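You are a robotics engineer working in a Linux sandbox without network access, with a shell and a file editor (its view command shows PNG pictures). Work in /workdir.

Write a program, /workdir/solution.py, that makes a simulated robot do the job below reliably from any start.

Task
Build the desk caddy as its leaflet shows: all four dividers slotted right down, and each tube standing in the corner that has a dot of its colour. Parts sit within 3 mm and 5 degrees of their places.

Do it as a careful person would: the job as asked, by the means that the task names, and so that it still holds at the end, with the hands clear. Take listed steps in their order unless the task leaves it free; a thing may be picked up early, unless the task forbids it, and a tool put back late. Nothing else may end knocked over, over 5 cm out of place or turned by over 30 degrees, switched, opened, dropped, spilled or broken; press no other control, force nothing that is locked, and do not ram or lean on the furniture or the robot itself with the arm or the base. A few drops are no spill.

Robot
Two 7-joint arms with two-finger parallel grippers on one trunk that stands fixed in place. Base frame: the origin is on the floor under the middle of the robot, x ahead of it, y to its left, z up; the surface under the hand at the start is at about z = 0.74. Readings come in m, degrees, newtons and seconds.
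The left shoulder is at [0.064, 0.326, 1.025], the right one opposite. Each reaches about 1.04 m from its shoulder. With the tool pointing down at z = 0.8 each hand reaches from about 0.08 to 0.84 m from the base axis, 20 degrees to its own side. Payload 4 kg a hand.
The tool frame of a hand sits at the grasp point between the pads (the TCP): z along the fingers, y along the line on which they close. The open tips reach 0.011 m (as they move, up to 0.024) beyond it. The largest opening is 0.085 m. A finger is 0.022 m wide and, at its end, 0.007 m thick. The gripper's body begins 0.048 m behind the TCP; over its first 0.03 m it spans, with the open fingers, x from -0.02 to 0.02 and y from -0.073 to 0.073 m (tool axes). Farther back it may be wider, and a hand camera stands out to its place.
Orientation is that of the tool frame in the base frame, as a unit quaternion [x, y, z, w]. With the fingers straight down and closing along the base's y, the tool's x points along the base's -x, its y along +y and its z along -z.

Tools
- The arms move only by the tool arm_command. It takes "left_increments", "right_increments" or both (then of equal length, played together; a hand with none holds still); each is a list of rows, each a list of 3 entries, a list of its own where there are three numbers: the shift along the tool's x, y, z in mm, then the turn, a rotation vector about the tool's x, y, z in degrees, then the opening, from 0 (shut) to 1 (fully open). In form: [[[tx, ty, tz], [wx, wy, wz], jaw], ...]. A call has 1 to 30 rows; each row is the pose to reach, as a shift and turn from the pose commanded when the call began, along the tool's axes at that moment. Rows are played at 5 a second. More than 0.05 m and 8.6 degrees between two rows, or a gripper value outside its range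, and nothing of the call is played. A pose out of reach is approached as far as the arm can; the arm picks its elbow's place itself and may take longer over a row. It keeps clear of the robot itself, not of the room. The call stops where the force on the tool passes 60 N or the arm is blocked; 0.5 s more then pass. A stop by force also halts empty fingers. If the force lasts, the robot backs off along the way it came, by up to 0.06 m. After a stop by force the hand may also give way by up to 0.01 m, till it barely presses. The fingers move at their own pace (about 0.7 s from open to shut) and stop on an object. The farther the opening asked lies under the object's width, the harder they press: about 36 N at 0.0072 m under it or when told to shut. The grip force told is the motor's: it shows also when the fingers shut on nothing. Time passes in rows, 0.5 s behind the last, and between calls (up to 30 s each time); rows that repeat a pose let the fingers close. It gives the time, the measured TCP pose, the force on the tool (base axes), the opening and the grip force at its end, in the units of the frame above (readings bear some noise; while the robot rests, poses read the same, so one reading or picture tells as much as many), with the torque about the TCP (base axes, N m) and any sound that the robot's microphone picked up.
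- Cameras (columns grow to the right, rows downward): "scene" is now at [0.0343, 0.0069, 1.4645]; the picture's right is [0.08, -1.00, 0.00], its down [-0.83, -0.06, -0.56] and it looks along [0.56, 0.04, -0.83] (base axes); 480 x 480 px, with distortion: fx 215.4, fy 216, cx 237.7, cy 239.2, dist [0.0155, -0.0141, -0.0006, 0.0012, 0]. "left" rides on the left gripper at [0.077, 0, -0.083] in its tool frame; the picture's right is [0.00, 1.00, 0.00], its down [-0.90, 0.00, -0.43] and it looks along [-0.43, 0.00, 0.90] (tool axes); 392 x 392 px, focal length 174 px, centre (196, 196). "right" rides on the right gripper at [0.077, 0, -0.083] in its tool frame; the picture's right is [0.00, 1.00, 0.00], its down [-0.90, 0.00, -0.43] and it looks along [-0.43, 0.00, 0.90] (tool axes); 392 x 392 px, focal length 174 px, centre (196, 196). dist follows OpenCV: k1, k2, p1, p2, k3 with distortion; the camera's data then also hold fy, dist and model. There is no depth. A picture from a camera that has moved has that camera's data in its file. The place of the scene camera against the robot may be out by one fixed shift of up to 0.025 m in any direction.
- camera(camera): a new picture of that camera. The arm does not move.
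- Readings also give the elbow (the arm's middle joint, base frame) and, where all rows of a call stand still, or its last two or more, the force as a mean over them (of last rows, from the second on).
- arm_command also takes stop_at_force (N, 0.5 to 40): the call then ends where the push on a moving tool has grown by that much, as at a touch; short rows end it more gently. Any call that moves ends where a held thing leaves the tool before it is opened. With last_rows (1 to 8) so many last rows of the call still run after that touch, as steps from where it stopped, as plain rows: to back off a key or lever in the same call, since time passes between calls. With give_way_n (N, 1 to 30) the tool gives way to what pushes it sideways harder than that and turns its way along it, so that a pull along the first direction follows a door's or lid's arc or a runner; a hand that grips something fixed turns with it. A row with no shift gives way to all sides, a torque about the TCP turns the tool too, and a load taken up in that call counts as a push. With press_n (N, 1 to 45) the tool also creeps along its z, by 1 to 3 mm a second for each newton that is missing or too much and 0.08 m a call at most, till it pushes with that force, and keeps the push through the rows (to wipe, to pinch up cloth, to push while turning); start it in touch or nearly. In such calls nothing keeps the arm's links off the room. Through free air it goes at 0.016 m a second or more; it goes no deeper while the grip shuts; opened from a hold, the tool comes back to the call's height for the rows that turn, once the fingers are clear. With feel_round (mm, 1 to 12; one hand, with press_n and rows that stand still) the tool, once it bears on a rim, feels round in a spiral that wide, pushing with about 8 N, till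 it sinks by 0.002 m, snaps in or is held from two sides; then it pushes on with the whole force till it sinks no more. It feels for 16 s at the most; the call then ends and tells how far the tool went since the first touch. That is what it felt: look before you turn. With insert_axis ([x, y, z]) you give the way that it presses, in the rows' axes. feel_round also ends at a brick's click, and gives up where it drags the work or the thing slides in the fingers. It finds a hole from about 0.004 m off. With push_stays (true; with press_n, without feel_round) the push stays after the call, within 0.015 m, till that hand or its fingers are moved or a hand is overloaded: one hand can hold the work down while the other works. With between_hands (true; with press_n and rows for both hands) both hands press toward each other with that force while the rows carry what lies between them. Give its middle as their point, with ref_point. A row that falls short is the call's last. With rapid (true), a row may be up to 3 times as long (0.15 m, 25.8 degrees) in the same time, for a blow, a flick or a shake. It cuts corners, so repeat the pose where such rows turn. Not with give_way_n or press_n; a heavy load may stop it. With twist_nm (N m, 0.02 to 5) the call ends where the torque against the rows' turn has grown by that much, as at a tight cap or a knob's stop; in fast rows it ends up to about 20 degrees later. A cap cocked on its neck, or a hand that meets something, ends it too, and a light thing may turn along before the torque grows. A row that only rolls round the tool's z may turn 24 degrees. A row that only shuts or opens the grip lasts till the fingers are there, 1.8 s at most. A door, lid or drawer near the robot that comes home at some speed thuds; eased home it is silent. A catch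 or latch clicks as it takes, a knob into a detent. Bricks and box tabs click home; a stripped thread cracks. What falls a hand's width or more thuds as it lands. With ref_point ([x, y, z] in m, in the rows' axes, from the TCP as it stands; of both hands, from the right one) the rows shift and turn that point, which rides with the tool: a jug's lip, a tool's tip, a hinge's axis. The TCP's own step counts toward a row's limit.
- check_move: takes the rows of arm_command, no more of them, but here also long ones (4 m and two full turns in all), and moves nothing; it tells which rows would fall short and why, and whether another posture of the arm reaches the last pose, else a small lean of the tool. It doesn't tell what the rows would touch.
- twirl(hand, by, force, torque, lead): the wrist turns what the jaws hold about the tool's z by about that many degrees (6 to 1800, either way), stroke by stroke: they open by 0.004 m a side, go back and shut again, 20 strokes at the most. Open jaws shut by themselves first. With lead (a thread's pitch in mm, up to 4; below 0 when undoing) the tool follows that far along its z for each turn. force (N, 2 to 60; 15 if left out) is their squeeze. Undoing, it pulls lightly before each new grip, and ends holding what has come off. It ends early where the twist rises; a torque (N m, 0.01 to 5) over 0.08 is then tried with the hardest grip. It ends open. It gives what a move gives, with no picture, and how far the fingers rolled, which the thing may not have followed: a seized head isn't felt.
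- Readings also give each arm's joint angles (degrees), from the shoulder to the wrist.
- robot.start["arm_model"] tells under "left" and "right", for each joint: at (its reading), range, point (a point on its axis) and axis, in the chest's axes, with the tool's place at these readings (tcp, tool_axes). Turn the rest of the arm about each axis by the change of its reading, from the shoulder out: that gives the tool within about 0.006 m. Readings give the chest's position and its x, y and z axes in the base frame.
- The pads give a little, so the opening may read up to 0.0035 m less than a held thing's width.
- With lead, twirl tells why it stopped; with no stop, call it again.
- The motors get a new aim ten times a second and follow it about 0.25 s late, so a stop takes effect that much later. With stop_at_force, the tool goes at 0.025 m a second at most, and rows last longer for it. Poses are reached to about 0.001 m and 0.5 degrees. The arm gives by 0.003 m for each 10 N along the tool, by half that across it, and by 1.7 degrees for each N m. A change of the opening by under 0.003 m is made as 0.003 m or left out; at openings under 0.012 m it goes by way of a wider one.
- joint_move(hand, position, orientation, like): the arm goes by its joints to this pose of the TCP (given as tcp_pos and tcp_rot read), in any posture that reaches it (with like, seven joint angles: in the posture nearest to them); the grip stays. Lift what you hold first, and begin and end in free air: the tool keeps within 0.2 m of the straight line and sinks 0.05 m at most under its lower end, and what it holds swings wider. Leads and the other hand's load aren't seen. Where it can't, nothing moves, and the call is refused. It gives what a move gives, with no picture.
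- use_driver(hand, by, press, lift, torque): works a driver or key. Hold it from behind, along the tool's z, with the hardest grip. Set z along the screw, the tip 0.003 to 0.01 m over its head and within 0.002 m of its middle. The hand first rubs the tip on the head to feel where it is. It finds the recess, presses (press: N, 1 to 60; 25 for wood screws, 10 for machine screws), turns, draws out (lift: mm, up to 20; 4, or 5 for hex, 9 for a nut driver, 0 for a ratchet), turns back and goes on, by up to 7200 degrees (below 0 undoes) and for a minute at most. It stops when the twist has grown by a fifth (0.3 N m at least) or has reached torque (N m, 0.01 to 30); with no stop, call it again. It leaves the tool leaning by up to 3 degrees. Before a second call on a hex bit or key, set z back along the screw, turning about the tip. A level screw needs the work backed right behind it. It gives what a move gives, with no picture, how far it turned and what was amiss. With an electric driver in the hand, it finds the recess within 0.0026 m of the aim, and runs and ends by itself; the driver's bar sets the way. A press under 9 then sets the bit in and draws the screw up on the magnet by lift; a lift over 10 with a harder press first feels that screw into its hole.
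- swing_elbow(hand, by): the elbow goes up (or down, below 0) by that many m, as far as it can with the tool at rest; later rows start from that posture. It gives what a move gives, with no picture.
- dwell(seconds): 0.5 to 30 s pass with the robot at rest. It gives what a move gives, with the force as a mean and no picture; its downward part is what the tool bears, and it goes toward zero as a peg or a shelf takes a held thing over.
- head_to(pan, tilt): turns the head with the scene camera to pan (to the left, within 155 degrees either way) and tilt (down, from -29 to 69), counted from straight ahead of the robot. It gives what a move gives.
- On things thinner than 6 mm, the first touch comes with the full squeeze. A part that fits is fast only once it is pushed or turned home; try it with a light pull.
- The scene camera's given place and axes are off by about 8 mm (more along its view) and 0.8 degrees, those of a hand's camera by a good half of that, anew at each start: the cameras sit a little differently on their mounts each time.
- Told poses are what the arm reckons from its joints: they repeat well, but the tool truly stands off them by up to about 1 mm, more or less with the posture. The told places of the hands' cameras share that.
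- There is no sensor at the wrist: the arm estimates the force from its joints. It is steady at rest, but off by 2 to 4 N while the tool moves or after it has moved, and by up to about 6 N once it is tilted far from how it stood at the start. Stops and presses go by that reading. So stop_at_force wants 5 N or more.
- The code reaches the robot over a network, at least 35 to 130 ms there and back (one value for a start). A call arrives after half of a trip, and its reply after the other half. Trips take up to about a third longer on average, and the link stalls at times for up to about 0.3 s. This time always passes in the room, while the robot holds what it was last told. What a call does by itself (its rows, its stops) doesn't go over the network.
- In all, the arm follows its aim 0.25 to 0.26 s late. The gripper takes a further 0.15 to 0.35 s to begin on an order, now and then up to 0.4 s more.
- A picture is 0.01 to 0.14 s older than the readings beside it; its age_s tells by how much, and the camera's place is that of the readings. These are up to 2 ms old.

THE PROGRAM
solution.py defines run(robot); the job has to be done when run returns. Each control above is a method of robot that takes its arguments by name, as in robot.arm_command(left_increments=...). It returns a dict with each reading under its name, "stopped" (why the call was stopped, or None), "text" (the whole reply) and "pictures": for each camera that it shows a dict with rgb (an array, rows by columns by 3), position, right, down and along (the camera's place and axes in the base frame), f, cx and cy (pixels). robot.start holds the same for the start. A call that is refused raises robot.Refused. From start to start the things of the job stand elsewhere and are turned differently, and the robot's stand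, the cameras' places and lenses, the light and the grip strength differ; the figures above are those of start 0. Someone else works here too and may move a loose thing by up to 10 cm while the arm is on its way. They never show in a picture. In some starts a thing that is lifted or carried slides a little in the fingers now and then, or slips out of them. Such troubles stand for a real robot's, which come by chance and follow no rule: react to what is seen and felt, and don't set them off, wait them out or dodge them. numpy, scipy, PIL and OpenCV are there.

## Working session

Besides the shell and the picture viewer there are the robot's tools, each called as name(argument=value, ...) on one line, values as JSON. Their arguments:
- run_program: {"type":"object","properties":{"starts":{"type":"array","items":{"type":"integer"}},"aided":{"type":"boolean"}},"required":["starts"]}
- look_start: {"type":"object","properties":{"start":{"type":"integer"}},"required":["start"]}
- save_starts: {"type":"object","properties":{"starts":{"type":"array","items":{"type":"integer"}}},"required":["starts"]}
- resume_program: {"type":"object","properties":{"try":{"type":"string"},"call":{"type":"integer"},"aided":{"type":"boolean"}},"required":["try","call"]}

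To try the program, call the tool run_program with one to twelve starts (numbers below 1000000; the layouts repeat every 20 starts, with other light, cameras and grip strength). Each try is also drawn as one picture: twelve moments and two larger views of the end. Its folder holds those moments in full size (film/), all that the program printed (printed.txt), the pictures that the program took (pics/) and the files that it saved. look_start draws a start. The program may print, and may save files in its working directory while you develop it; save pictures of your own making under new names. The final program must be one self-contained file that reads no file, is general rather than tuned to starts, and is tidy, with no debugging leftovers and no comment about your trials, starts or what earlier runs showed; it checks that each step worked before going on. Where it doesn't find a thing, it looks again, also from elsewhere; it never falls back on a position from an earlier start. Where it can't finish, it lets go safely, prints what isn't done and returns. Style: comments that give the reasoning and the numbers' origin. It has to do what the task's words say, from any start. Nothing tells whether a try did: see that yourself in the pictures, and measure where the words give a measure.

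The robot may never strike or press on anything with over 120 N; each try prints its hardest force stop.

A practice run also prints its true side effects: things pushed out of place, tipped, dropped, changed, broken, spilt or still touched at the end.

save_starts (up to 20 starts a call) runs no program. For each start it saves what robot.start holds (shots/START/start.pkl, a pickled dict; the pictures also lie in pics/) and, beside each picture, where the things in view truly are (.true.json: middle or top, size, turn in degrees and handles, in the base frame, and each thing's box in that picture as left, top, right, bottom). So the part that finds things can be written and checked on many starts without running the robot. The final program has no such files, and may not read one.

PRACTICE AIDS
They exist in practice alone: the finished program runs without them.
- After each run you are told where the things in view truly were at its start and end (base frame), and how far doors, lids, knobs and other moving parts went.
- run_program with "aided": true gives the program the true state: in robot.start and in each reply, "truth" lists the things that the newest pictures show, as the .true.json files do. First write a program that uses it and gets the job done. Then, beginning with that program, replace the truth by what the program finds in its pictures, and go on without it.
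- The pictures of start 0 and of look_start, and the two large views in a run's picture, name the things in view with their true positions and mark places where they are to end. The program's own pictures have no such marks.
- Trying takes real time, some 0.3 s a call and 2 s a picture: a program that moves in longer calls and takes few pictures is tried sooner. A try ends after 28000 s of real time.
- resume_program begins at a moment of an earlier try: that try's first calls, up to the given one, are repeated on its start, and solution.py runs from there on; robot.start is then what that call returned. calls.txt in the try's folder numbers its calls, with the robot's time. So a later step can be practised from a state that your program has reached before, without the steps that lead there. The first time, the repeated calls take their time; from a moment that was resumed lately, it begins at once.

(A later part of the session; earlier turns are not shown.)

View /tmp/a.png

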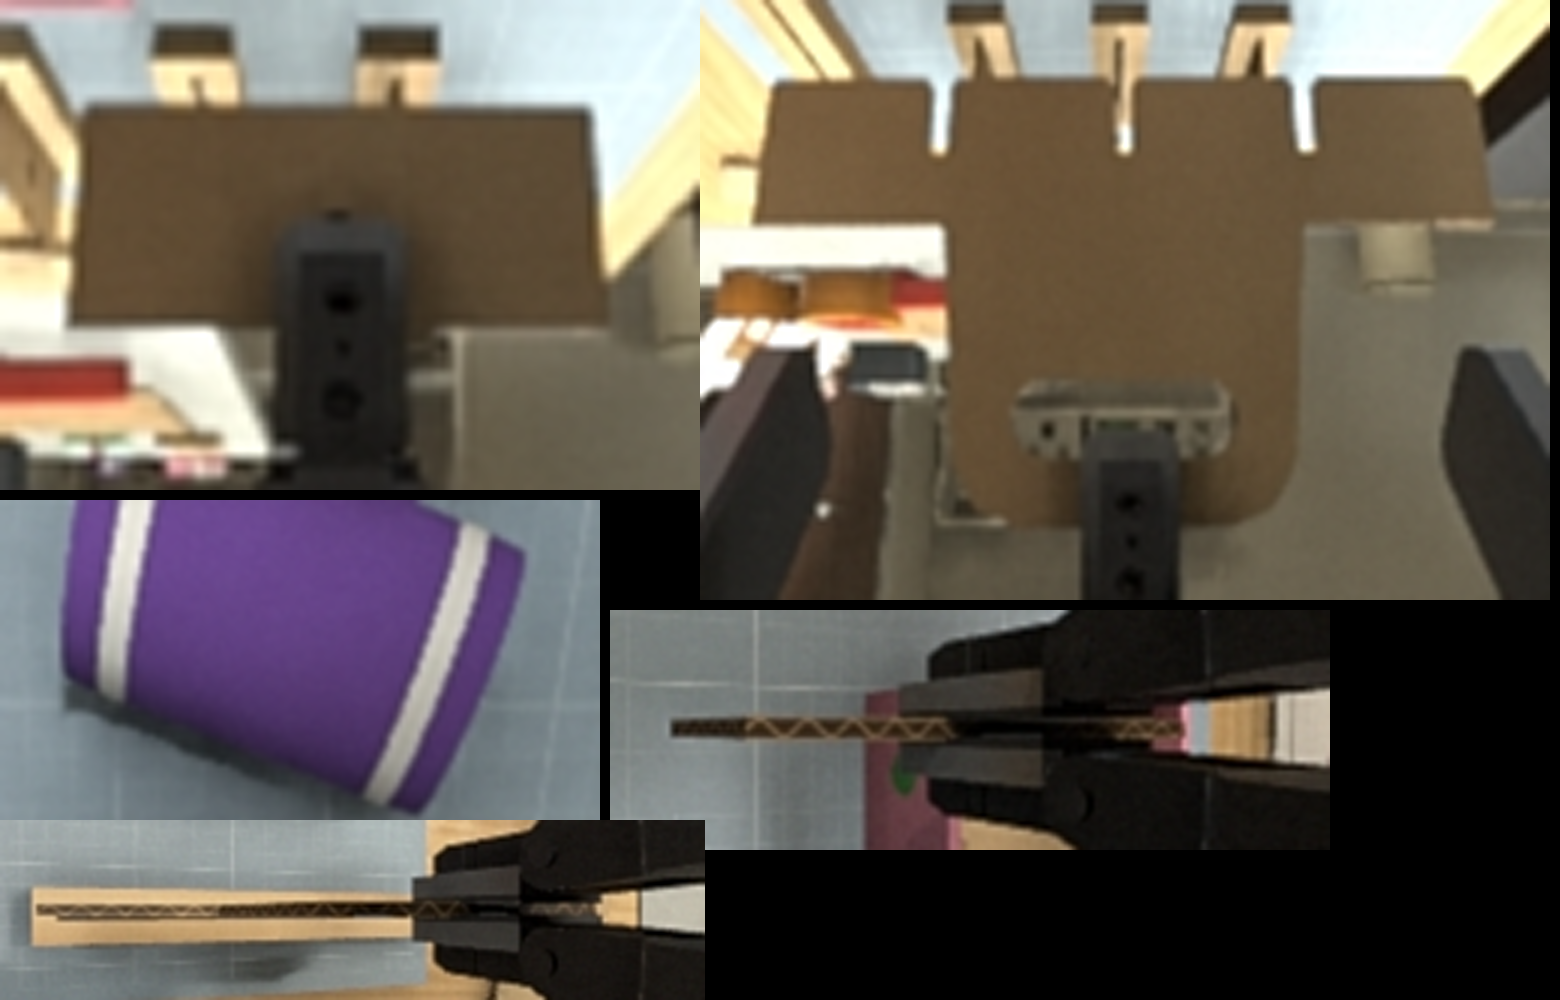

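```bash
cd /workdir; cat > dev/m1.py <<'EOF'
import numpy as np, cv2, pickle
from scipy.spatial.transform import Rotation as Rot
UP = np.array([0., 0., 1.])
def turn(v): return Rot.from_rotvec(v).as_matrix()
def rot_z(d):
    c, s = np.cos(np.radians(d)), np.sin(np.radians(d)); return np.array([[c,-s,0],[s,c,0],[0,0,1.]])
def rot_y(d):
    c, s = np.cos(np.radians(d)), np.sin(np.radians(d)); return np.array([[c,0,s],[0,1.,0],[-s,0,c]])
def wrap(a): return (a+180)%360-180
def unit(v): return v/np.linalg.norm(v)
def tool_axes(heading, lean=0): return rot_z(heading) @ rot_y(lean) @ np.diag([1.,-1,-1])
def heading_lean(R):
    h = np.degrees(np.arctan2(R[0,1], -R[1,1])); z = rot_z(-h) @ R[:,2]
    return h, np.degrees(np.arctan2(-z[0], -z[2]))
def signed(a,b,n): return np.degrees(np.arctan2(np.cross(a,b)@n, a@b))
class Arm:
    def __init__(s, rig, name):
        s.rig=rig; s.name=name; s.side=1 if name=='left' else -1
        s.shoulder=np.array([0.06,0.335*s.side,1.025]); s.aim=s.pose; s.jaw=1.0
    @property
    def pose(s):
        r=s.rig.now; return np.array(r[s.name+'_tcp_pos']), Rot.from_quat(r[s.name+'_tcp_rot']).as_matrix()
    @property
    def width(s): return s.rig.now[s.name+'_grip_width']
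    def posture(s,p,R):
        a,b=0.4208,0.3143
        v=p-0.3095*R[:,2]-s.shoulder; d=np.linalg.norm(v)
        if not 0.27<d<0.722: return None
        e=v/d; up=unit(UP-e*e[2]); k=(a*a-b*b+d*d)/(2*d)
        u=(k*e+np.sqrt(a*a-k*k)*up)/a; f=(v-a*u)/b
        n4=unit(np.cross(u,f)); n6=unit(np.cross(f,R[:,2]))
        az=np.arctan2(v[1],v[0])
        return np.array([-s.side*np.degrees(az), signed(UP,u,n4), 0, signed(u,f,n4), s.side*signed(n4,n6,f), signed(f,R[:,2],n6), s.side*signed(n6,-R[:,1],R[:,2])])
    def rows(s,poses):
        p0,R0=s.aim
        return [[(R0.T@(p-p0)*1000).tolist(), Rot.from_matrix(R0.T@R).as_rotvec(degrees=True).tolist(), float(s.jaw)] for p,R in poses]
    def play(s,poses,**kw):
        for i in range(0,len(poses),30):
            part=poses[i:i+30]
            r=s.rig.now=s.rig.robot.arm_command(**{s.name+'_increments':s.rows(part)},**kw)
            (p,R),(q,Q)=part[-1],s.pose
            w=Rot.from_matrix(Q@R.T).as_rotvec()
            off=r['stopped'] or np.linalg.norm(q-p)>0.002 or np.linalg.norm(w)>0.02
            s.aim=(q,Q) if off else (p+0.3*(q-p),turn(0.3*w)@R)
            if off:
                print('   OFF',s.name,r['stopped'],np.round((q-p)*1000,1),np.round(np.degrees(w),1),r[s.name+'_ft_force'],r[s.name+'_joint angles'])
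                return False
        return True
    def line(s,a,p,R,step=0.04):
        p0,R0=a; w=Rot.from_matrix(R@R0.T).as_rotvec()
        n=int(max(1,np.ceil(np.linalg.norm(p-p0)/step),np.ceil(np.degrees(np.linalg.norm(w))/8)))
        return [(p0+(p-p0)*k/n,turn(w*k/n)@R0) for k in range(1,n+1)]
    def move(s,p,R=None,step=0.04,**kw):
        return s.play(s.line(s.aim,np.array(p),s.aim[1] if R is None else R,step),**kw)
    def grip(s,w):
        s.jaw=w/0.085; return s.play([s.aim])
    def swing(s,p,h,l):
        p0,R0=s.aim; h0,l0=heading_lean(R0)
        rad=lambda p: np.degrees(np.arctan2(*(p-s.shoulder)[1::-1]))
        h0=rad(p0)+wrap(h0-rad(p0)); h=rad(p)+wrap(h-rad(p))
        n=int(max(1,np.ceil(np.linalg.norm(p-p0)/0.04),np.ceil(np.hypot(h-h0,l-l0)/7.5)))
        return s.play([(p0+(p-p0)*k/n,tool_axes(h0+(h-h0)*k/n,l0+(l-l0)*k/n)) for k in range(1,n+1)])
    def joints_to(s,p,R):
        q=s.posture(p,R)
        s.rig.now=s.rig.robot.joint_move(hand=s.name,position=p.tolist(),orientation=Rot.from_matrix(R).as_quat().tolist(),like=q.tolist())
        s.aim=s.pose; print('jm',np.round(q),s.rig.now[s.name+'_joint angles'],s.rig.now['time'])
class Rig:
    def __init__(s,robot):
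        s.robot=robot; s.now=robot.start; s.left=Arm(s,'left'); s.right=Arm(s,'right')
EOF
cat dev/m1.py > solution.py; cat >> solution.py <<'EOF'
def run(robot):
    g=Rig(robot); L,Rr=g.left,g.right
    A=lambda *a: np.array(a,float)
    def things(name,cam=None):
        r=robot.camera(camera=cam) if cam else g.now
        return [t for t in r['truth'] if t['name'].startswith(name)]
    def inhand(arm,name,tag,cam=None):
        p,R=arm.pose; T=things(name,cam)
        if not T: print(tag,'not seen'); return None
        t=min(T,key=lambda t:np.linalg.norm(t['centre']-p))
        d=R.T@(t['centre']-p)
        snd=[l for l in g.now['text'].split('\n') if 'sound' in l or 'left the' in l]
        print(f"{name[:6]} {tag:6s} t={g.now['time']} inhand",np.round(d*1000),'tilt',t['tilt'],'yaw',t['yaw'],'at',t['centre'],'w',arm.width,g.now[arm.name+'_grasp_force'],snd or '')
        return d if np.linalg.norm(d)<0.09 and arm.width>0.002 else None
    def shell(cam):
        t=things('caddy shell',cam)[0]; return A(*t['centre'][:2],0),t['yaw']+90
    def ok(arm,p,h,l):
        q=arm.posture(p,tool_axes(h,l)); return q is not None and q[3]>25 and 12<q[5]<108 and abs(q[6])<160
    L.joints_to(A(0.42,0.3,1.0),tool_axes(-90)); Rr.joints_to(A(0.40,-0.35,1.0),tool_axes(-90))
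    r=robot.check_move(left_increments=[[[0,100,0],[0,0,0],1],[[0,-600,0],[0,0,0],1]]); print({k:v for k,v in r.items() if k!='truth'})
    r=robot.check_move(left_increments=[[[0,100,0],[0,0,0],1]]); print({k:v for k,v in r.items() if k!='truth'})
    S,sy=shell('scene')
    for k in range(4):
        name='short' if k<3 else 'long'; H=0.041 if k<3 else 0.112
        T=[t for t in things(name,'scene') if abs(t['centre'][1]-S[1])>0.15]
        if not T: print('none'); return
        D=A(*min(T,key=lambda t:t['centre'][0])['centre'])
        slot=A(0,(k-1)*0.0484,0) if k<3 else A(0,0,0)
        hp=0 if k<3 else -90
        for l in (0,-10,-20,-30):
            if ok(L,S+slot+A(0,0,0.82+H),hp,l) and ok(L,A(D[0],D[1],0.82+H),-90,l): break
        print('lean',l)
        R=tool_axes(-90,l); P=D+A(0,0,H/2-0.010)-0.015*R[:,2]
        L.jaw=0.25; L.swing(A(P[0],P[1],0.93),-90,l); L.move(P+A(0,0,0.035)); inhand(L,name,'above','left'); L.move(P,step=0.01); L.grip(0); inhand(L,name,'grip','left')
        L.move(P+A(0,0,0.025),step=0.005); d=inhand(L,name,'lift1')
        L.move(P+A(0,0,0.06)); d=inhand(L,name,'lift2','left')
        if d is None: return
        R=tool_axes(hp+sy,l); C=S+rot_z(sy)@slot+A(0,0,0.81+H/2)
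        L.swing(C-R@d,hp+sy,l); d=inhand(L,name,'hover','left')
        if d is None: return
        S,sy=shell(None); R=tool_axes(hp+sy,l); C=S+rot_z(sy)@slot+A(0,0,0.80+H/2)
        L.move(C-R@d,R); inhand(L,name,'low')
        C[2]=0.7525+H/2-0.003
        L.move(C-R@d,R,step=0.002,stop_at_force=10); inhand(L,name,'down','left'); print('   F',g.now['left_ft_force'])
        L.grip(0.02); L.move(L.aim[0]+A(0,0,0.06)); inhand(L,name,'done','left'); S,sy=shell(None); print('shell',S,sy)
        L.move(A(*L.aim[0][:2],0.93))
    L.swing(A(0.35,0.4,1.0),-90,0)
    for name,H,cx,cy in (('yellow',0.11,1,-1),('blue',0.11,1,1),('purple',0.08,-1,-1),('green',0.08,-1,1)):
        t=things(name,'scene') or things(name,'right')
        if not t or t[0]['tilt']%180>10: print(name,'lying',t); continue
        D=A(*t[0]['centre']); slot=A(0.0242*cx,0.0726*cy,0)
        for l,hp in ((0,0),(-10,0),(-20,0),(-20,20),(-30,20),(-30,40),(-40,40)):
            if ok(Rr,S+slot+A(0,0,0.875+H),hp,l): break
        print('lean',l,hp)
        h=np.degrees(np.arctan2(D[1]+0.335,D[0]-0.06))
        R=tool_axes(h,l); P=D+A(0,0,H/2-0.014)-0.008*R[:,2]
        Rr.jaw=0.8; Rr.swing(A(P[0],P[1],0.97),h,l); inhand(Rr,name,'above','right'); Rr.move(P+A(0,0,0.04)); inhand(Rr,name,'above','right'); Rr.move(P,step=0.01); d=inhand(Rr,name,'around','right')
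        if d is None or np.linalg.norm(d-R.T@(D-P))>0.005: print('MOVED'); Rr.move(A(P[0],P[1],0.97)); continue
        Rr.grip(0.034); inhand(Rr,name,'grip','right')
        Rr.move(P+A(0,0,0.125),step=0.02); d=inhand(Rr,name,'lift','right')
        if d is None: continue
        R=tool_axes(hp+sy,l); C=S+rot_z(sy)@slot+A(0,0,0.875+H/2)
        Rr.swing(C-R@d,hp+sy,l); d=inhand(Rr,name,'over')
        if d is None: continue
        C[2]=0.81+H/2; Rr.move(C-R@d,R); d=inhand(Rr,name,'hover','right')
        if d is None: continue
        S,sy=shell(None); C=S+rot_z(sy)@slot+A(0,0,0.80+H/2)
        Rr.move(C-R@d,R); C[2]=0.7525+H/2-0.002
        Rr.move(C-R@d,R,step=0.002,stop_at_force=8); inhand(Rr,name,'down','right'); print('   F',g.now['right_ft_force'])
        Rr.grip(0.052); Rr.move(Rr.aim[0]+A(0,0,0.07)); inhand(Rr,name,'done','right'); S,sy=shell(None); print('shell',S,sy)
        Rr.move(A(*Rr.aim[0][:2],0.97))
    Rr.swing(A(0.40,-0.35,1.0),-90,0)
EOF
```

```text
(no output)
```

run_program(starts=[11], aided=true)

```text
start 11: the program ran to its end; ended at 202 s after 167 calls; force stops 0; side effects: none; picture: runs/006_start11/film.png
truly, at the start (base frame, m): short divider middle [0.662, 0.404, 0.769], turned -90.0 degrees; short divider middle [0.602, 0.404, 0.769], turned -90.0 degrees; short divider middle [0.542, 0.404, 0.769], turned -90.0 degrees; long handle divider middle [0.735, 0.404, 0.805], turned -90.0 degrees; blue paper tube middle [0.751, -0.063, 0.804], turned -16.0 degrees; yellow paper tube middle [0.739, -0.21, 0.804], turned 32.0 degrees; green paper tube middle [0.615, -0.195, 0.789], turned 30.0 degrees; purple paper tube middle [0.583, -0.038, 0.789], turned -122.0 degrees; desk caddy project board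 middle [0.612, 0.144, 0.752], turned -90.0 degrees; caddy shell middle [0.652, 0.144, 0.772], turned -90.0 degrees
truly, at the end (base frame, m): short divider middle [0.652, 0.193, 0.773], turned 0.0 degrees; short divider middle [0.652, 0.144, 0.773], turned 0.0 degrees; short divider middle [0.652, 0.096, 0.773], turned 0.0 degrees; long handle divider middle [0.652, 0.144, 0.809], turned -90.0 degrees; blue paper tube middle [0.676, 0.218, 0.808], turned 2.0 degrees; yellow paper tube middle [0.676, 0.073, 0.808], turned 22.0 degrees; green paper tube middle [0.628, 0.217, 0.793], turned 35.0 degrees; purple paper tube middle [0.629, 0.071, 0.793], turned -152.0 degrees; desk caddy project board middle [0.612, 0.144, 0.752], turned -90.0 degrees
 -10 0
purple above  t=156.2 inhand [-30.   2. 178.] tilt 0 yaw -122.0 at [0.583, -0.038, 0.789] w 0.0679 0.0 
purple above  t=158.2 inhand [-12.   0.  73.] tilt 0 yaw -122.0 at [0.583, -0.038, 0.789] w 0.0679 0.0 
purple around t=159.6 inhand [-5.  1. 33.] tilt 0 yaw -122.0 at [0.583, -0.038, 0.789] w 0.0679 0.0 
purple grip   t=161.0 inhand [-5.  1. 34.] tilt 1 yaw -122.0 at [0.583, -0.039, 0.789] w 0.0413 18.4 
purple lift   t=163.0 inhand [-4.  2. 34.] tilt 1 yaw -122.0 at [0.584, -0.039, 0.914] w 0.0413 18.2 
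purple over   t=164.4 inhand [-4.  1. 33.] tilt 1 yaw -152.0 at [0.628, 0.072, 0.915] w 0.0413 17.9 
purple hover  t=165.5 inhand [-5.  1. 34.] tilt 1 yaw -152.0 at [0.627, 0.071, 0.85] w 0.0413 18.1 
   OFF right None [ 0.1 -0.2  2.3] [ 0.2 -0.1 -0.1] [-1.0, -0.4, 3.6] [34.1, 58.9, -10.0, 52.7, 16.7, 61.6, -45.9]
purple down   t=171.9 inhand [-4.  1. 34.] tilt 1 yaw -152.0 at [0.629, 0.072, 0.793] w 0.0413 18.1 
   F [-1.0, -0.4, 3.6]
   OFF right None [-0.7  0.6 -2.7] [0. 0. 0.] [0.1, 1.2, 1.3] [34.2, 59.0, -9.9, 52.9, 16.8, 61.3, -46.0]
purple done   t=174.2 inhand [-15.   2. 100.] tilt 0 yaw -152.0 at [0.629, 0.071, 0.793] w 0.0525 0.1 
shell [0.652 0.144 0.   ] 0.0
lean -30 20
green above  t=177.3 inhand [-89.  -0. 159.] tilt 0 yaw 30.0 at [0.615, -0.195, 0.789] w 0.0683 0.1 
green above  t=178.6 inhand [-34.  -1.  66.] tilt 0 yaw 30.0 at [0.615, -0.195, 0.789] w 0.0683 0.0 
green around t=180.2 inhand [-13.  -0.  31.] tilt 0 yaw 30.0 at [0.615, -0.195, 0.789] w 0.0683 0.1 
green grip   t=182.1 inhand [-13.   1.  31.] tilt 0 yaw 29.0 at [0.616, -0.196, 0.789] w 0.0399 15.6 
green lift   t=184.2 inhand [-14.   1.  31.] tilt 0 yaw 29.0 at [0.616, -0.196, 0.914] w 0.0399 16.0 
green over   t=187.2 inhand [-13.   1.  31.] tilt 1 yaw 35.0 at [0.63, 0.216, 0.915] w 0.0399 15.7 
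green hover  t=188.3 inhand [-13.   1.  32.] tilt 1 yaw 35.0 at [0.629, 0.217, 0.85] w 0.0399 15.9 
   OFF right None [0.7 0.1 2.4] [-0.2  0.3  0. ] [-0.5, 0.8, 3.7] [47.4, 60.5, -5.4, 55.7, 29.1, 40.8, -47.3]
green down   t=194.8 inhand [-13.   1.  32.] tilt 1 yaw 35.0 at [0.628, 0.217, 0.793] w 0.0399 16.0 
   F [-0.5, 0.8, 3.7]
   OFF right None [-0.2 -0.1 -2.4] [0. 0. 0.] [-1.1, 0.3, 1.5] [47.4, 60.6, -5.3, 55.8, 29.1, 40.6, -47.4]
green done   t=197.0 inhand [-45.   0.  91.] tilt 0 yaw 35.0 at [0.628, 0.217, 0.793] w 0.0525 0.0 
shell [0.652 0.144 0.   ] 0.0
   OFF right None [-2.1  1.3 -3. ] [ 0.2 -0.4 -0.2] [0.1, 0.5, 0.5] [13.3, 7.0, 19.2, 108.9, -2.9, 64.1, -83.1]
```

```bash
cd /workdir/runs/006_start11; cut -c1-420 printed.txt | grep -v 'above\|low  '
```

```text
jm [  6.  10.   0. 104.   0.  66.  84.] [3.4, 10.2, -1.4, 104.1, 0.3, 65.7, 85.2] 4.2
jm [ -3.   8.   0. 107.  -0.  65. -87.] [0.6, 7.5, 4.7, 107.4, -0.7, 65.1, -85.6] 16.3
{'stopped': None, 'text': 'left hand would fall short: row 2 (row 2: joint 4 at its end (1 is at the shoulder); short by 0.282 m and 0.0 degrees; no clear posture reaches the last pose from here)', 'left hand would fall short': 'row 2 (row 2: joint 4 at its end (1 is at the shoulder); short by 0.282 m and 0.0 degrees; no clear posture reaches the last pose from here)', 'pictures': {}}
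{'stopped': None, 'text': 'every row is in reach', 'every row is in reach': '', 'pictures': {}}
lean 0
short grip   t=22.1 inhand [ 0.  1. 25.] tilt 0 yaw -90.0 at [0.541, 0.404, 0.77] w 0.0032 23.7 
short lift1  t=23.8 inhand [ 0.  1. 25.] tilt 0 yaw -90.0 at [0.541, 0.404, 0.795] w 0.0032 23.3 
short lift2  t=24.5 inhand [ 0.  1. 25.] tilt 0 yaw -90.0 at [0.541, 0.404, 0.83] w 0.0032 23.5 
short hover  t=27.7 inhand [-2. -1. 25.] tilt 0 yaw 0.0 at [0.651, 0.097, 0.83] w 0.0032 23.8 
   OFF left None [ 0.1 -0.1  3.5] [-0.2 -0.   0.1] [-2.1, 1.9, 6.0] [31.5, 59.2, 24.4, 59.1, -23.1, 65.9, -8.7]
short down   t=34.3 inhand [-2. -0. 26.] tilt 0 yaw 0.0 at [0.652, 0.095, 0.773] w 0.0032 24.0 
   F [-2.1, 1.9, 6.0]
   OFF left None [-0.3  0.1 -3.8] [ 0.3  0.1 -0. ] [1.4, 1.0, 0.2] [31.4, 55.6, 24.9, 55.7, -21.3, 72.8, -10.1]
short done   t=37.2 inhand [-1.  0. 82.] tilt 0 yaw 0.0 at [0.652, 0.095, 0.773] w 0.0199 0.0 
shell [0.652 0.144 0.   ] 0.0
lean 0
short grip   t=45.1 inhand [-0.  1. 25.] tilt 0 yaw -90.0 at [0.601, 0.404, 0.77] w 0.0032 24.3 
short lift1  t=46.9 inhand [-1.  1. 25.] tilt 0 yaw -90.0 at [0.601, 0.405, 0.795] w 0.0032 23.3 
short lift2  t=47.7 inhand [-1.  0. 25.] tilt 0 yaw -90.0 at [0.601, 0.405, 0.829] w 0.0032 23.3 
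short hover  t=50.9 inhand [-1.  0. 26.] tilt 1 yaw 0.0 at [0.651, 0.144, 0.83] w 0.0032 23.9 
   OFF left None [-0.   0.1  3. ] [ 0.  -0.2 -0.2] [-0.4, 2.7, 5.9] [29.6, 57.3, 27.5, 64.6, -25.7, 63.6, -1.7]
short down   t=57.5 inhand [-2.  0. 26.] tilt 0 yaw 0.0 at [0.652, 0.144, 0.773] w 0.0032 23.7 
   F [-0.4, 2.7, 5.9]
   OFF left None [ 0.7 -0.1 -2.8] [0.  0.1 0. ] [1.2, 1.1, -1.4] [29.5, 53.4, 28.1, 61.3, -23.7, 70.3, -3.3]
short done   t=60.0 inhand [-3.  0. 83.] tilt 0 yaw 0.0 at [0.651, 0.144, 0.773] w 0.0199 0.1 
shell [0.652 0.144 0.   ] 0.0
lean 0
short grip   t=67.9 inhand [-0.  1. 24.] tilt 0 yaw -90.0 at [0.661, 0.404, 0.77] w 0.0035 23.8 
short lift1  t=69.7 inhand [-0.  1. 25.] tilt 0 yaw -90.0 at [0.66, 0.404, 0.794] w 0.0032 24.0 
short lift2  t=70.5 inhand [-0.  1. 25.] tilt 0 yaw -90.0 at [0.66, 0.404, 0.83] w 0.0032 24.1 
short hover  t=73.5 inhand [-1.  0. 25.] tilt 0 yaw 0.0 at [0.651, 0.194, 0.83] w 0.0032 24.1 
   OFF left None [ 0.5 -0.1  3.4] [-0.1 -0.   0.2] [-1.9, 2.7, 5.7] [26.6, 56.2, 29.5, 68.1, -27.7, 62.4, 4.3]
short down   t=80.0 inhand [-2. -0. 25.] tilt 0 yaw 0.0 at [0.652, 0.193, 0.773] w 0.0032 23.8 
   F [-1.9, 2.7, 5.7]
   OFF left None [-0.6  0.1 -3.5] [ 0. -0.  0.] [-0.5, 1.2, -1.4] [26.7, 52.2, 30.3, 65.1, -25.4, 68.9, 2.6]
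short done   t=82.6 inhand [-1. -0. 82.] tilt 0 yaw 0.0 at [0.652, 0.193, 0.773] w 0.0199 0.1 
shell [0.652 0.145 0.   ] 0.0
lean 0
long grip   t=90.5 inhand [-0.  0. 61.] tilt 1 yaw -90.0 at [0.735, 0.404, 0.805] w 0.0035 23.4 
long lift1  t=92.2 inhand [-0.  1. 61.] tilt 0 yaw -90.0 at [0.733, 0.405, 0.83] w 0.0032 23.0 
long lift2  t=93.1 inhand [-1.  1. 62.] tilt 0 yaw -90.0 at [0.733, 0.405, 0.865] w 0.0032 23.4 
long hover  t=95.1 inhand [-1.  1. 61.] tilt 0 yaw -90.0 at [0.652, 0.146, 0.866] w 0.0032 23.2 
   OFF left None [ 0.5 -0.8  3.7] [ 0.1 -0.1 -0.2] [-2.1, 3.2, 5.9] [23.2, 51.2, 13.2, 59.6, -10.8, 70.3, 78.9]
long down   t=101.7 inhand [-1.  1. 61.] tilt 0 yaw -90.0 at [0.652, 0.144, 0.809] w 0.0032 22.8 
   F [-2.1, 3.2, 5.9]
   OFF left None [-0.3  0.4 -3.6] [ 0.1  0.1 -0. ] [1.2, 1.7, -0.5] [22.7, 48.5, 13.0, 54.3, -9.8, 78.1, 78.1]
long done   t=104.3 inhand [ -0.   1. 118.] tilt 0 yaw -90.0 at [0.652, 0.144, 0.809] w 0.0199 0.0 
shell [0.652 0.144 0.   ] 0.0
lean -20 0
yellow around t=114.9 inhand [-13.   0.  46.] tilt 0 yaw 32.0 at [0.739, -0.21, 0.804] w 0.0683 0.0 
yellow grip   t=116.6 inhand [-13.   1.  48.] tilt 1 yaw 32.0 at [0.74, -0.211, 0.804] w 0.0403 15.5 
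yellow lift   t=118.6 inhand [-13.   1.  48.] tilt 1 yaw 32.0 at [0.74, -0.211, 0.928] w 0.0403 15.5 
yellow over   t=120.8 inhand [-13.   0.  48.] tilt 1 yaw 22.0 at [0.676, 0.072, 0.93] w 0.0403 16.2 
yellow hover  t=121.8 inhand [-12.   1.  47.] tilt 1 yaw 22.0 at [0.677, 0.071, 0.866] w 0.0403 15.7 
   OFF right None [-0.1 -0.5  3.1] [0.1 0.1 0. ] [-1.3, 0.5, 5.4] [35.3, 56.9, -7.6, 53.5, 22.6, 55.9, -49.1]
yellow down   t=128.2 inhand [-13.   1.  48.] tilt 1 yaw 22.0 at [0.676, 0.071, 0.808] w 0.0403 15.7 
   F [-1.3, 0.5, 5.4]
   OFF right None [-0.5  0.5 -2.7] [-0.3 -0.2  0.2] [-0.4, 0.5, 0.6] [35.5, 53.6, -8.1, 47.9, 21.3, 64.3, -46.2]
yellow done   t=130.8 inhand [-35.  -0. 111.] tilt 0 yaw 22.0 at [0.676, 0.072, 0.808] w 0.0514 0.1 
shell [0.652 0.144 0.   ] 0.0
lean -30 40
blue around t=137.1 inhand [-20.  -1.  43.] tilt 0 yaw -16.0 at [0.751, -0.063, 0.804] w 0.0689 0.1 
blue grip   t=138.6 inhand [-19.   1.  44.] tilt 1 yaw -17.0 at [0.752, -0.064, 0.804] w 0.0409 17.1 
blue lift   t=140.6 inhand [-19.   0.  44.] tilt 1 yaw -17.0 at [0.752, -0.063, 0.93] w 0.0409 18.5 
blue over   t=142.8 inhand [-19.   1.  43.] tilt 0 yaw 2.0 at [0.677, 0.215, 0.93] w 0.0409 17.5 
blue hover  t=143.8 inhand [-19.   1.  43.] tilt 1 yaw 2.0 at [0.675, 0.216, 0.865] w 0.0409 17.6 
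   OFF right None [0.1 0.8 2.7] [-0.1 -0.  -0.2] [-1.0, 0.6, 4.3] [35.5, 62.8, -19.3, 47.5, 25.7, 42.8, -14.7]
blue down   t=150.1 inhand [-19.   1.  43.] tilt 1 yaw 2.0 at [0.676, 0.218, 0.808] w 0.0409 16.7 
   F [-1.0, 0.6, 4.3]
   OFF right None [-0.6 -0.7 -3.3] [-0.   0.1  0.5] [-0.7, 1.3, -0.6] [35.2, 62.9, -19.5, 47.9, 25.7, 42.2, -14.2]
blue done   t=152.4 inhand [-52.   0. 102.] tilt 0 yaw 2.0 at [0.675, 0.218, 0.808] w 0.0522 0.2 
shell [0.652 0.144 0.   ] 0.0
lean -10 0
purple around t=159.6 inhand [-5.  1. 33.] tilt 0 yaw -122.0 at [0.583, -0.038, 0.789] w 0.0679 0.0 
purple grip   t=161.0 inhand [-5.  1. 34.] tilt 1 yaw -122.0 at [0.583, -0.039, 0.789] w 0.0413 18.4 
purple lift   t=163.0 inhand [-4.  2. 34.] tilt 1 yaw -122.0 at [0.584, -0.039, 0.914] w 0.0413 18.2 
purple over   t=164.4 inhand [-4.  1. 33.] tilt 1 yaw -152.0 at [0.628, 0.072, 0.915] w 0.0413 17.9 
purple hover  t=165.5 inhand [-5.  1. 34.] tilt 1 yaw -152.0 at [0.627, 0.071, 0.85] w 0.0413 18.1 
   OFF right None [ 0.1 -0.2  2.3] [ 0.2 -0.1 -0.1] [-1.0, -0.4, 3.6] [34.1, 58.9, -10.0, 52.7, 16.7, 61.6, -45.9]
purple down   t=171.9 inhand [-4.  1. 34.] tilt 1 yaw -152.0 at [0.629, 0.072, 0.793] w 0.0413 18.1 
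   F [-1.0, -0.4, 3.6]
   OFF right None [-0.7  0.6 -2.7] [0. 0. 0.] [0.1, 1.2, 1.3] [34.2, 59.0, -9.9, 52.9, 16.8, 61.3, -46.0]
purple done   t=174.2 inhand [-15.   2. 100.] tilt 0 yaw -152.0 at [0.629, 0.071, 0.793] w 0.0525 0.1 
shell [0.652 0.144 0.   ] 0.0
lean -30 20
green around t=180.2 inhand [-13.  -0.  31.] tilt 0 yaw 30.0 at [0.615, -0.195, 0.789] w 0.0683 0.1 
green grip   t=182.1 inhand [-13.   1.  31.] tilt 0 yaw 29.0 at [0.616, -0.196, 0.789] w 0.0399 15.6 
green lift   t=184.2 inhand [-14.   1.  31.] tilt 0 yaw 29.0 at [0.616, -0.196, 0.914] w 0.0399 16.0 
green over   t=187.2 inhand [-13.   1.  31.] tilt 1 yaw 35.0 at [0.63, 0.216, 0.915] w 0.0399 15.7 
green hover  t=188.3 inhand [-13.   1.  32.] tilt 1 yaw 35.0 at [0.629, 0.217, 0.85] w 0.0399 15.9 
   OFF right None [0.7 0.1 2.4] [-0.2  0.3  0. ] [-0.5, 0.8, 3.7] [47.4, 60.5, -5.4, 55.7, 29.1, 40.8, -47.3]
green down   t=194.8 inhand [-13.   1.  32.] tilt 1 yaw 35.0 at [0.628, 0.217, 0.793] w 0.0399 16.0 
   F [-0.5, 0.8, 3.7]
   OFF right None [-0.2 -0.1 -2.4] [0. 0. 0.] [-1.1, 0.3, 1.5] [47.4, 60.6, -5.3, 55.8, 29.1, 40.6, -47.4]
green done   t=197.0 inhand [-45.   0.  91.] tilt 0 yaw 35.0 at [0.628, 0.217, 0.793] w 0.0525 0.0 
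shell [0.652 0.144 0.   ] 0.0
   OFF right None [-2.1  1.3 -3. ] [ 0.2 -0.4 -0.2] [0.1, 0.5, 0.5] [13.3, 7.0, 19.2, 108.9, -2.9, 64.1, -83.1]
```

```bash
cd /workdir; python3 - <<'EOF'
s=open('solution.py').read()
s=s.replace("UP = np.array","import builtins\ndef print(*a): builtins.print(*a,file=open('log.txt','a'))\nUP = np.array",1)
s=s.replace("off=r['stopped'] or np.linalg.norm(q-p)>0.002 or np.linalg.norm(w)>0.02","off=r['stopped'] or np.linalg.norm(q-p)>0.006 or np.linalg.norm(w)>0.03")
s=s.replace("s.aim=(q,Q) if off else (p+0.3*(q-p),turn(0.3*w)@R)","s.aim=(q,Q) if off else (p,R)")
s=s.replace("print('   OFF',s.name,","print('   OFF',s.name,r['text'][:150].replace('\\n',' '),")
s=s.replace("        if d is None: return\n","        if d is None: L.move(A(*L.aim[0][:2],0.96)); print('LOST',things(name,'scene')); continue\n")
s=s.replace("if not T: print('none'); return","if not T: print('none'); continue\n        T=[t for t in T if t['tilt']<10]\n        if not T: continue")
s=''.join(l for l in s.splitlines(True) if 'check_move' not in l)
open('solution.py','w').write(s); open('dev/aided1.py','w').write(s)
EOF
cat > dev/anom.py <<'EOF'
import sys,re,glob
for d in sys.argv[1:]:
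    print('==',d); prev=None
    for l in open(d+'/log.txt'):
        m=re.match(r'(\S+\s?) (\w+)\s+t=([\d.]+) inhand \[(.*?)\] tilt (\d+) yaw (\S+) at \[(.*?)\] w (\S+) (\S+) (.*)',l)
        if m:
            v=[float(x) for x in m[4].split()]; tag=m[2]
            if tag in('lift1','lift2','lift','over','hover','low','down') and prev and (max(abs(a-b) for a,b in zip(v,prev[0]))>2.5 or abs(int(m[5])-prev[1])>2) or m[10].strip(): print('  ',prev[2][:110]); print('  >',l.strip()[:250])
            prev=(v,int(m[5]),l.strip())
        elif re.search('OFF|MOVED|LOST|none|not seen',l): print('  !',l.strip()[:200])
EOF
```

```text
(no output)
```

run_program(starts=[0,1,2,3,4,5,6,7,8,9], aided=true)

```text
start 0: the program ran to its end; ended at 187 s after 145 calls; force stops 0; side effects: none; picture: runs/007_start0/film.png
truly, at the start (base frame, m): short divider middle [0.612, 0.354, 0.769], turned -90.0 degrees; short divider middle [0.552, 0.354, 0.769], turned -90.0 degrees; short divider middle [0.492, 0.354, 0.769], turned -90.0 degrees; long handle divider middle [0.685, 0.354, 0.805], turned -90.0 degrees; blue paper tube middle [0.688, -0.069, 0.804], turned 122.0 degrees; yellow paper tube middle [0.668, -0.37, 0.761], turned -3.0 degrees; green paper tube middle [0.582, -0.244, 0.789], turned -132.0 degrees; purple paper tube middle [0.512, -0.115, 0.789], turned 24.0 degrees; desk caddy project board middle [0.562, 0.094, 0.752], turned -90.0 degrees; caddy shell middle [0.602, 0.094, 0.772], turned -90.0 degrees
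truly, at the end (base frame, m): short divider middle [0.602, 0.145, 0.773], turned 0.0 degrees; short divider middle [0.602, 0.096, 0.773], turned 0.0 degrees; short divider middle [0.602, 0.048, 0.773], turned 0.0 degrees; long handle divider middle [0.602, 0.097, 0.809], turned -90.0 degrees; blue paper tube middle [0.627, 0.169, 0.808], turned 119.0 degrees; yellow paper tube middle [0.668, -0.37, 0.761], turned -3.0 degrees; green paper tube middle [0.561, 0.171, 0.815], turned -115.0 degrees; purple paper tube middle [0.578, 0.024, 0.793], turned -1.0 degrees; desk caddy project board middle [0.562, 0.094, 0.752], turned -90.0 degrees

start 1: the program ran to its end; ended at 209 s after 165 calls; force stops 0; side effects: caddy purple broken; picture: runs/007_start1/film.png
truly, at the start (base frame, m): short divider middle [0.512, 0.354, 0.769], turned -90.0 degrees; short divider middle [0.452, 0.354, 0.769], turned -90.0 degrees; short divider middle [0.392, 0.354, 0.769], turned -90.0 degrees; long handle divider middle [0.585, 0.354, 0.805], turned -90.0 degrees; blue paper tube middle [0.601, -0.08, 0.804], turned 70.0 degrees; yellow paper tube middle [0.548, -0.184, 0.804], turned -79.0 degrees; green paper tube middle [0.494, -0.256, 0.789], turned -127.0 degrees; purple paper tube middle [0.446, -0.054, 0.789], turned 4.0 degrees; caddy shell middle [0.502, 0.094, 0.772], turned -90.0 degrees; desk caddy project board middle [0.462, 0.094, 0.752], turned -90.0 degrees; cardboard base middle [0.524, 0.578, 0.745], turned 95.0 degrees; desk caddy leaflet middle [0.761, 0.134, 0.873], turned -86.0 degrees
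truly, at the end (base frame, m): short divider middle [0.503, 0.143, 0.773], turned -2.0 degrees; short divider middle [0.502, 0.095, 0.773], turned -1.0 degrees; short divider middle [0.501, 0.046, 0.773], turned -1.0 degrees; long handle divider middle [0.502, 0.095, 0.809], turned -91.0 degrees; blue paper tube middle [0.528, 0.167, 0.808], turned 44.0 degrees; yellow paper tube middle [0.526, 0.021, 0.808], turned -97.0 degrees; green paper tube middle [0.479, 0.167, 0.793], turned -137.0 degrees; purple paper tube middle [0.477, 0.021, 0.793], turned -34.0 degrees; cardboard base middle [0.524, 0.578, 0.745], turned 95.0 degrees; desk caddy project board middle [0.462, 0.094, 0.752], turned -90.0 degrees; caddy shell middle [0.502, 0.095, 0.772], turned -91.0 degrees

start 2: the program ran to its end; ended at 163 s after 125 calls; force stops 0; side effects: caddy blue broken; picture: runs/007_start2/film.png
truly, at the start (base frame, m): short divider middle [0.562, 0.404, 0.769], turned -90.0 degrees; short divider middle [0.502, 0.404, 0.769], turned -90.0 degrees; short divider middle [0.442, 0.404, 0.769], turned -90.0 degrees; long handle divider middle [0.635, 0.404, 0.805], turned -90.0 degrees; blue paper tube middle [0.647, -0.017, 0.804], turned -123.0 degrees; yellow paper tube middle [0.696, -0.312, 0.76], turned 19.0 degrees; green paper tube middle [0.499, -0.3, 0.76], turned 0.0 degrees; purple paper tube middle [0.474, -0.049, 0.789], turned 110.0 degrees; caddy shell middle [0.552, 0.144, 0.772], turned -90.0 degrees; desk caddy project board middle [0.512, 0.144, 0.752], turned -90.0 degrees; desk caddy leaflet middle [0.812, 0.084, 0.873], turned -93.0 degrees; cardboard base middle [0.781, 0.6, 0.745], turned 89.0 degrees
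truly, at the end (base frame, m): short divider middle [0.555, 0.194, 0.773], turned 0.0 degrees; short divider middle [0.555, 0.145, 0.773], turned 0.0 degrees; short divider middle [0.554, 0.097, 0.773], turned 0.0 degrees; long handle divider middle [0.555, 0.145, 0.809], turned -90.0 degrees; blue paper tube middle [0.542, 0.216, 0.815], turned -87.0 degrees; yellow paper tube middle [0.696, -0.312, 0.76], turned 19.0 degrees; green paper tube middle [0.499, -0.3, 0.76], turned 0.0 degrees; purple paper tube middle [0.529, 0.07, 0.793], turned 75.0 degrees; desk caddy project board middle [0.512, 0.144, 0.752], turned -90.0 degrees; caddy shell middle [0.555, 0.145, 0.772], turned -90.0 degrees

start 3: the program ran to its end; ended at 201 s after 165 calls; force stops 0; side effects: caddy blue broken; caddy yellow broken; picture: runs/007_start3/film.png
truly, at the start (base frame, m): short divider middle [0.462, 0.404, 0.769], turned -90.0 degrees; short divider middle [0.402, 0.404, 0.769], turned -90.0 degrees; short divider middle [0.342, 0.404, 0.769], turned -90.0 degrees; long handle divider middle [0.535, 0.404, 0.805], turned -90.0 degrees; blue paper tube middle [0.508, -0.033, 0.804], turned 50.0 degrees; yellow paper tube middle [0.548, -0.204, 0.804], turned -51.0 degrees; green paper tube middle [0.36, -0.216, 0.789], turned -121.0 degrees; purple paper tube middle [0.374, -0.067, 0.789], turned -46.0 degrees; caddy shell middle [0.452, 0.144, 0.772], turned -90.0 degrees; desk caddy project board middle [0.412, 0.144, 0.752], turned -90.0 degrees; desk caddy leaflet middle [0.735, 0.193, 0.873], turned -85.0 degrees
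truly, at the end (base frame, m): short divider middle [0.442, 0.132, 0.773], turned -9.0 degrees; short divider middle [0.442, 0.075, 0.778], turned -40.0 degrees; short divider middle [0.428, 0.037, 0.773], turned -9.0 degrees; long handle divider middle [0.437, 0.087, 0.832], turned -99.0 degrees; blue paper tube middle [0.469, 0.154, 0.808], turned 7.0 degrees; yellow paper tube middle [0.447, 0.01, 0.808], turned -77.0 degrees; green paper tube middle [0.422, 0.16, 0.793], turned -150.0 degrees; purple paper tube middle [0.405, 0.027, 0.83], turned -102.0 degrees; desk caddy project board middle [0.412, 0.144, 0.752], turned -90.0 degrees; caddy shell middle [0.435, 0.085, 0.772], turned -99.0 degrees

start 4: the program ran to its end; ended at 189 s after 160 calls; force stops 0; side effects: caddy yellow broken; caddy purple broken; picture: runs/007_start4/film.png
truly, at the start (base frame, m): short divider middle [0.462, 0.204, 0.769], turned -90.0 degrees; short divider middle [0.402, 0.204, 0.769], turned -90.0 degrees; short divider middle [0.342, 0.204, 0.769], turned -90.0 degrees; long handle divider middle [0.535, 0.204, 0.805], turned -90.0 degrees; blue paper tube middle [0.52, -0.23, 0.804], turned -105.0 degrees; yellow paper tube middle [0.555, -0.377, 0.804], turned -152.0 degrees; green paper tube middle [0.405, -0.428, 0.789], turned -21.0 degrees; purple paper tube middle [0.415, -0.273, 0.789], turned 60.0 degrees; caddy shell middle [0.452, -0.056, 0.772], turned -90.0 degrees; desk caddy project board middle [0.412, -0.056, 0.752], turned -90.0 degrees; desk caddy leaflet middle [0.727, -0.118, 0.873], turned -92.0 degrees; cardboard base middle [0.57, 0.44, 0.745], turned 76.0 degrees
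truly, at the end (base frame, m): short divider middle [0.453, -0.007, 0.773], turned 0.0 degrees; short divider middle [0.453, -0.055, 0.773], turned 0.0 degrees; short divider middle [0.454, -0.095, 0.776], turned 14.0 degrees; long handle divider middle [0.453, -0.046, 0.842], turned -89.0 degrees; blue paper tube middle [0.476, 0.018, 0.808], turned -118.0 degrees; yellow paper tube middle [0.478, -0.127, 0.808], turned -143.0 degrees; green paper tube middle [0.427, 0.018, 0.793], turned -7.0 degrees; purple paper tube middle [0.428, -0.128, 0.793], turned 42.0 degrees; cardboard base middle [0.57, 0.44, 0.745], turned 76.0 degrees; caddy shell middle [0.452, -0.055, 0.772], turned -90.0 degrees; desk caddy project board middle [0.412, -0.056, 0.752], turned -90.0 degrees; desk caddy leaflet middle [0.727, -0.118, 0.873], turned -92.0 degrees

start 5: the program ran to its end; ended at 180 s after 145 calls; force stops 0; side effects: none; picture: runs/007_start5/film.png
truly, at the start (base frame, m): short divider middle [0.512, 0.354, 0.769], turned -90.0 degrees; short divider middle [0.452, 0.354, 0.769], turned -90.0 degrees; short divider middle [0.392, 0.354, 0.769], turned -90.0 degrees; long handle divider middle [0.585, 0.354, 0.805], turned -90.0 degrees; blue paper tube middle [0.603, -0.046, 0.804], turned 174.0 degrees; yellow paper tube middle [0.707, -0.184, 0.76], turned -88.0 degrees; green paper tube middle [0.424, -0.216, 0.789], turned -174.0 degrees; purple paper tube middle [0.483, -0.131, 0.789], turned -94.0 degrees; caddy shell middle [0.502, 0.094, 0.772], turned -90.0 degrees; desk caddy project board middle [0.462, 0.094, 0.752], turned -90.0 degrees; desk caddy leaflet middle [0.795, 0.11, 0.873], turned -82.0 degrees
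truly, at the end (base frame, m): short divider middle [0.502, 0.138, 0.773], turned 0.0 degrees; short divider middle [0.502, 0.089, 0.773], turned 0.0 degrees; short divider middle [0.502, 0.041, 0.773], turned 0.0 degrees; long handle divider middle [0.502, 0.089, 0.809], turned -90.0 degrees; blue paper tube middle [0.558, 0.235, 0.77], turned -117.0 degrees; yellow paper tube middle [0.707, -0.184, 0.76], turned -88.0 degrees; green paper tube middle [0.479, 0.161, 0.793], turned 167.0 degrees; purple paper tube middle [0.477, 0.016, 0.793], turned -120.0 degrees; desk caddy project board middle [0.462, 0.094, 0.752], turned -90.0 degrees; caddy shell middle [0.502, 0.089, 0.772], turned -90.0 degrees

start 6: the program ran to its end; ended at 191 s after 145 calls; force stops 0; side effects: caddy yellow broken; picture: runs/007_start6/film.png
truly, at the start (base frame, m): short divider middle [0.512, 0.304, 0.769], turned -90.0 degrees; short divider middle [0.452, 0.304, 0.769], turned -90.0 degrees; short divider middle [0.392, 0.304, 0.769], turned -90.0 degrees; long handle divider middle [0.585, 0.304, 0.805], turned -90.0 degrees; blue paper tube middle [0.571, -0.116, 0.804], turned -78.0 degrees; yellow paper tube middle [0.588, -0.309, 0.804], turned 158.0 degrees; green paper tube middle [0.492, -0.41, 0.761], turned -5.0 degrees; purple paper tube middle [0.476, -0.128, 0.789], turned -9.0 degrees; caddy shell middle [0.502, 0.044, 0.772], turned -90.0 degrees; desk caddy project board middle [0.462, 0.044, 0.752], turned -90.0 degrees; desk caddy leaflet middle [0.79, 0.019, 0.873], turned -94.0 degrees
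truly, at the end (base frame, m): short divider middle [0.503, 0.09, 0.773], turned 0.0 degrees; short divider middle [0.503, 0.041, 0.773], turned 0.0 degrees; short divider middle [0.503, -0.007, 0.773], turned 0.0 degrees; long handle divider middle [0.503, 0.041, 0.809], turned -90.0 degrees; blue paper tube middle [0.527, 0.114, 0.808], turned -102.0 degrees; yellow paper tube middle [0.527, -0.031, 0.808], turned 155.0 degrees; green paper tube middle [0.492, -0.41, 0.761], turned -5.0 degrees; purple paper tube middle [0.479, -0.031, 0.793], turned -36.0 degrees; cardboard base middle [0.581, 0.529, 0.745], turned 102.0 degrees; desk caddy project board middle [0.462, 0.044, 0.752], turned -90.0 degrees

start 7: the program ran to its end; ended at 131 s after 119 calls; force stops 0; side effects: caddy blue broken; caddy yellow broken; caddy purple broken; picture: runs/007_start7/film.png
truly, at the start (base frame, m): short divider middle [0.512, 0.204, 0.769], turned -90.0 degrees; short divider middle [0.452, 0.204, 0.769], turned -90.0 degrees; short divider middle [0.392, 0.204, 0.769], turned -90.0 degrees; long handle divider middle [0.585, 0.204, 0.805], turned -90.0 degrees; blue paper tube middle [0.572, -0.246, 0.804], turned -90.0 degrees; yellow paper tube middle [0.618, -0.376, 0.804], turned -5.0 degrees; green paper tube middle [0.49, -0.5, 0.761], turned 5.0 degrees; purple paper tube middle [0.421, -0.234, 0.789], turned -46.0 degrees; caddy shell middle [0.502, -0.056, 0.772], turned -90.0 degrees; desk caddy project board middle [0.462, -0.056, 0.752], turned -90.0 degrees
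truly, at the end (base frame, m): short divider middle [0.488, 0.201, 0.758], turned -92.0 degrees; short divider middle [0.5, -0.045, 0.776], turned 21.0 degrees; short divider middle [0.403, 0.161, 0.763], turned -88.0 degrees; long handle divider middle [0.499, -0.057, 0.833], turned -90.0 degrees; blue paper tube middle [0.526, 0.017, 0.808], turned -102.0 degrees; yellow paper tube middle [0.527, -0.127, 0.808], turned -9.0 degrees; green paper tube middle [0.49, -0.5, 0.761], turned 5.0 degrees; purple paper tube middle [0.449, -0.183, 0.789], turned -64.0 degrees; cardboard base middle [0.568, 0.431, 0.745], turned 83.0 degrees; caddy shell middle [0.502, -0.056, 0.772], turned -90.0 degrees; desk caddy project board middle [0.462, -0.056, 0.752], turned -90.0 degrees

start 8: the program ran to its end; ended at 198 s after 165 calls; force stops 0; side effects: caddy blue broken; caddy yellow broken; picture: runs/007_start8/film.png
truly, at the start (base frame, m): short divider middle [0.562, 0.304, 0.769], turned -90.0 degrees; short divider middle [0.502, 0.304, 0.769], turned -90.0 degrees; short divider middle [0.442, 0.304, 0.769], turned -90.0 degrees; long handle divider middle [0.635, 0.304, 0.805], turned -90.0 degrees; blue paper tube middle [0.622, -0.146, 0.804], turned -90.0 degrees; yellow paper tube middle [0.668, -0.272, 0.804], turned 17.0 degrees; green paper tube middle [0.499, -0.294, 0.789], turned -153.0 degrees; purple paper tube middle [0.478, -0.147, 0.789], turned 16.0 degrees; caddy shell middle [0.552, 0.044, 0.772], turned -90.0 degrees; desk caddy project board middle [0.512, 0.044, 0.752], turned -90.0 degrees; desk caddy leaflet middle [0.817, -0.007, 0.873], turned -85.0 degrees
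truly, at the end (base frame, m): short divider middle [0.556, 0.092, 0.773], turned 0.0 degrees; short divider middle [0.556, 0.043, 0.773], turned 0.0 degrees; short divider middle [0.556, -0.005, 0.773], turned 0.0 degrees; long handle divider middle [0.556, 0.043, 0.809], turned -90.0 degrees; blue paper tube middle [0.581, 0.115, 0.808], turned -108.0 degrees; yellow paper tube middle [0.581, -0.031, 0.808], turned 11.0 degrees; green paper tube middle [0.532, 0.114, 0.793], turned -159.0 degrees; purple paper tube middle [0.532, -0.03, 0.793], turned -10.0 degrees

start 9: the program ran to its end; ended at 187 s after 145 calls; force stops 0; side effects: none; picture: runs/007_start9/film.png
truly, at the start (base frame, m): short divider middle [0.562, 0.404, 0.769], turned -90.0 degrees; short divider middle [0.502, 0.404, 0.769], turned -90.0 degrees; short divider middle [0.442, 0.404, 0.769], turned -90.0 degrees; long handle divider middle [0.635, 0.404, 0.805], turned -90.0 degrees; blue paper tube middle [0.622, -0.046, 0.804], turned -90.0 degrees; yellow paper tube middle [0.766, -0.156, 0.76], turned 90.0 degrees; green paper tube middle [0.493, -0.165, 0.789], turned -112.0 degrees; purple paper tube middle [0.52, -0.015, 0.789], turned -109.0 degrees; caddy shell middle [0.552, 0.144, 0.772], turned -90.0 degrees; desk caddy project board middle [0.512, 0.144, 0.752], turned -90.0 degrees; cardboard base middle [0.702, 0.64, 0.745], turned 71.0 degrees; desk caddy leaflet middle [0.833, 0.213, 0.873], turned -96.0 degrees
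truly, at the end (base frame, m): short divider middle [0.549, 0.19, 0.773], turned -1.0 degrees; short divider middle [0.548, 0.141, 0.773], turned -1.0 degrees; short divider middle [0.547, 0.092, 0.773], turned -1.0 degrees; long handle divider middle [0.548, 0.141, 0.809], turned -91.0 degrees; blue paper tube middle [0.575, 0.214, 0.808], turned -98.0 degrees; yellow paper tube middle [0.766, -0.156, 0.76], turned 90.0 degrees; green paper tube middle [0.526, 0.214, 0.793], turned -135.0 degrees; purple paper tube middle [0.524, 0.068, 0.793], turned -144.0 degrees; desk caddy project board middle [0.512, 0.144, 0.752], turned -90.0 degrees; caddy shell middle [0.548, 0.141, 0.772], turned -91.0 degrees
```

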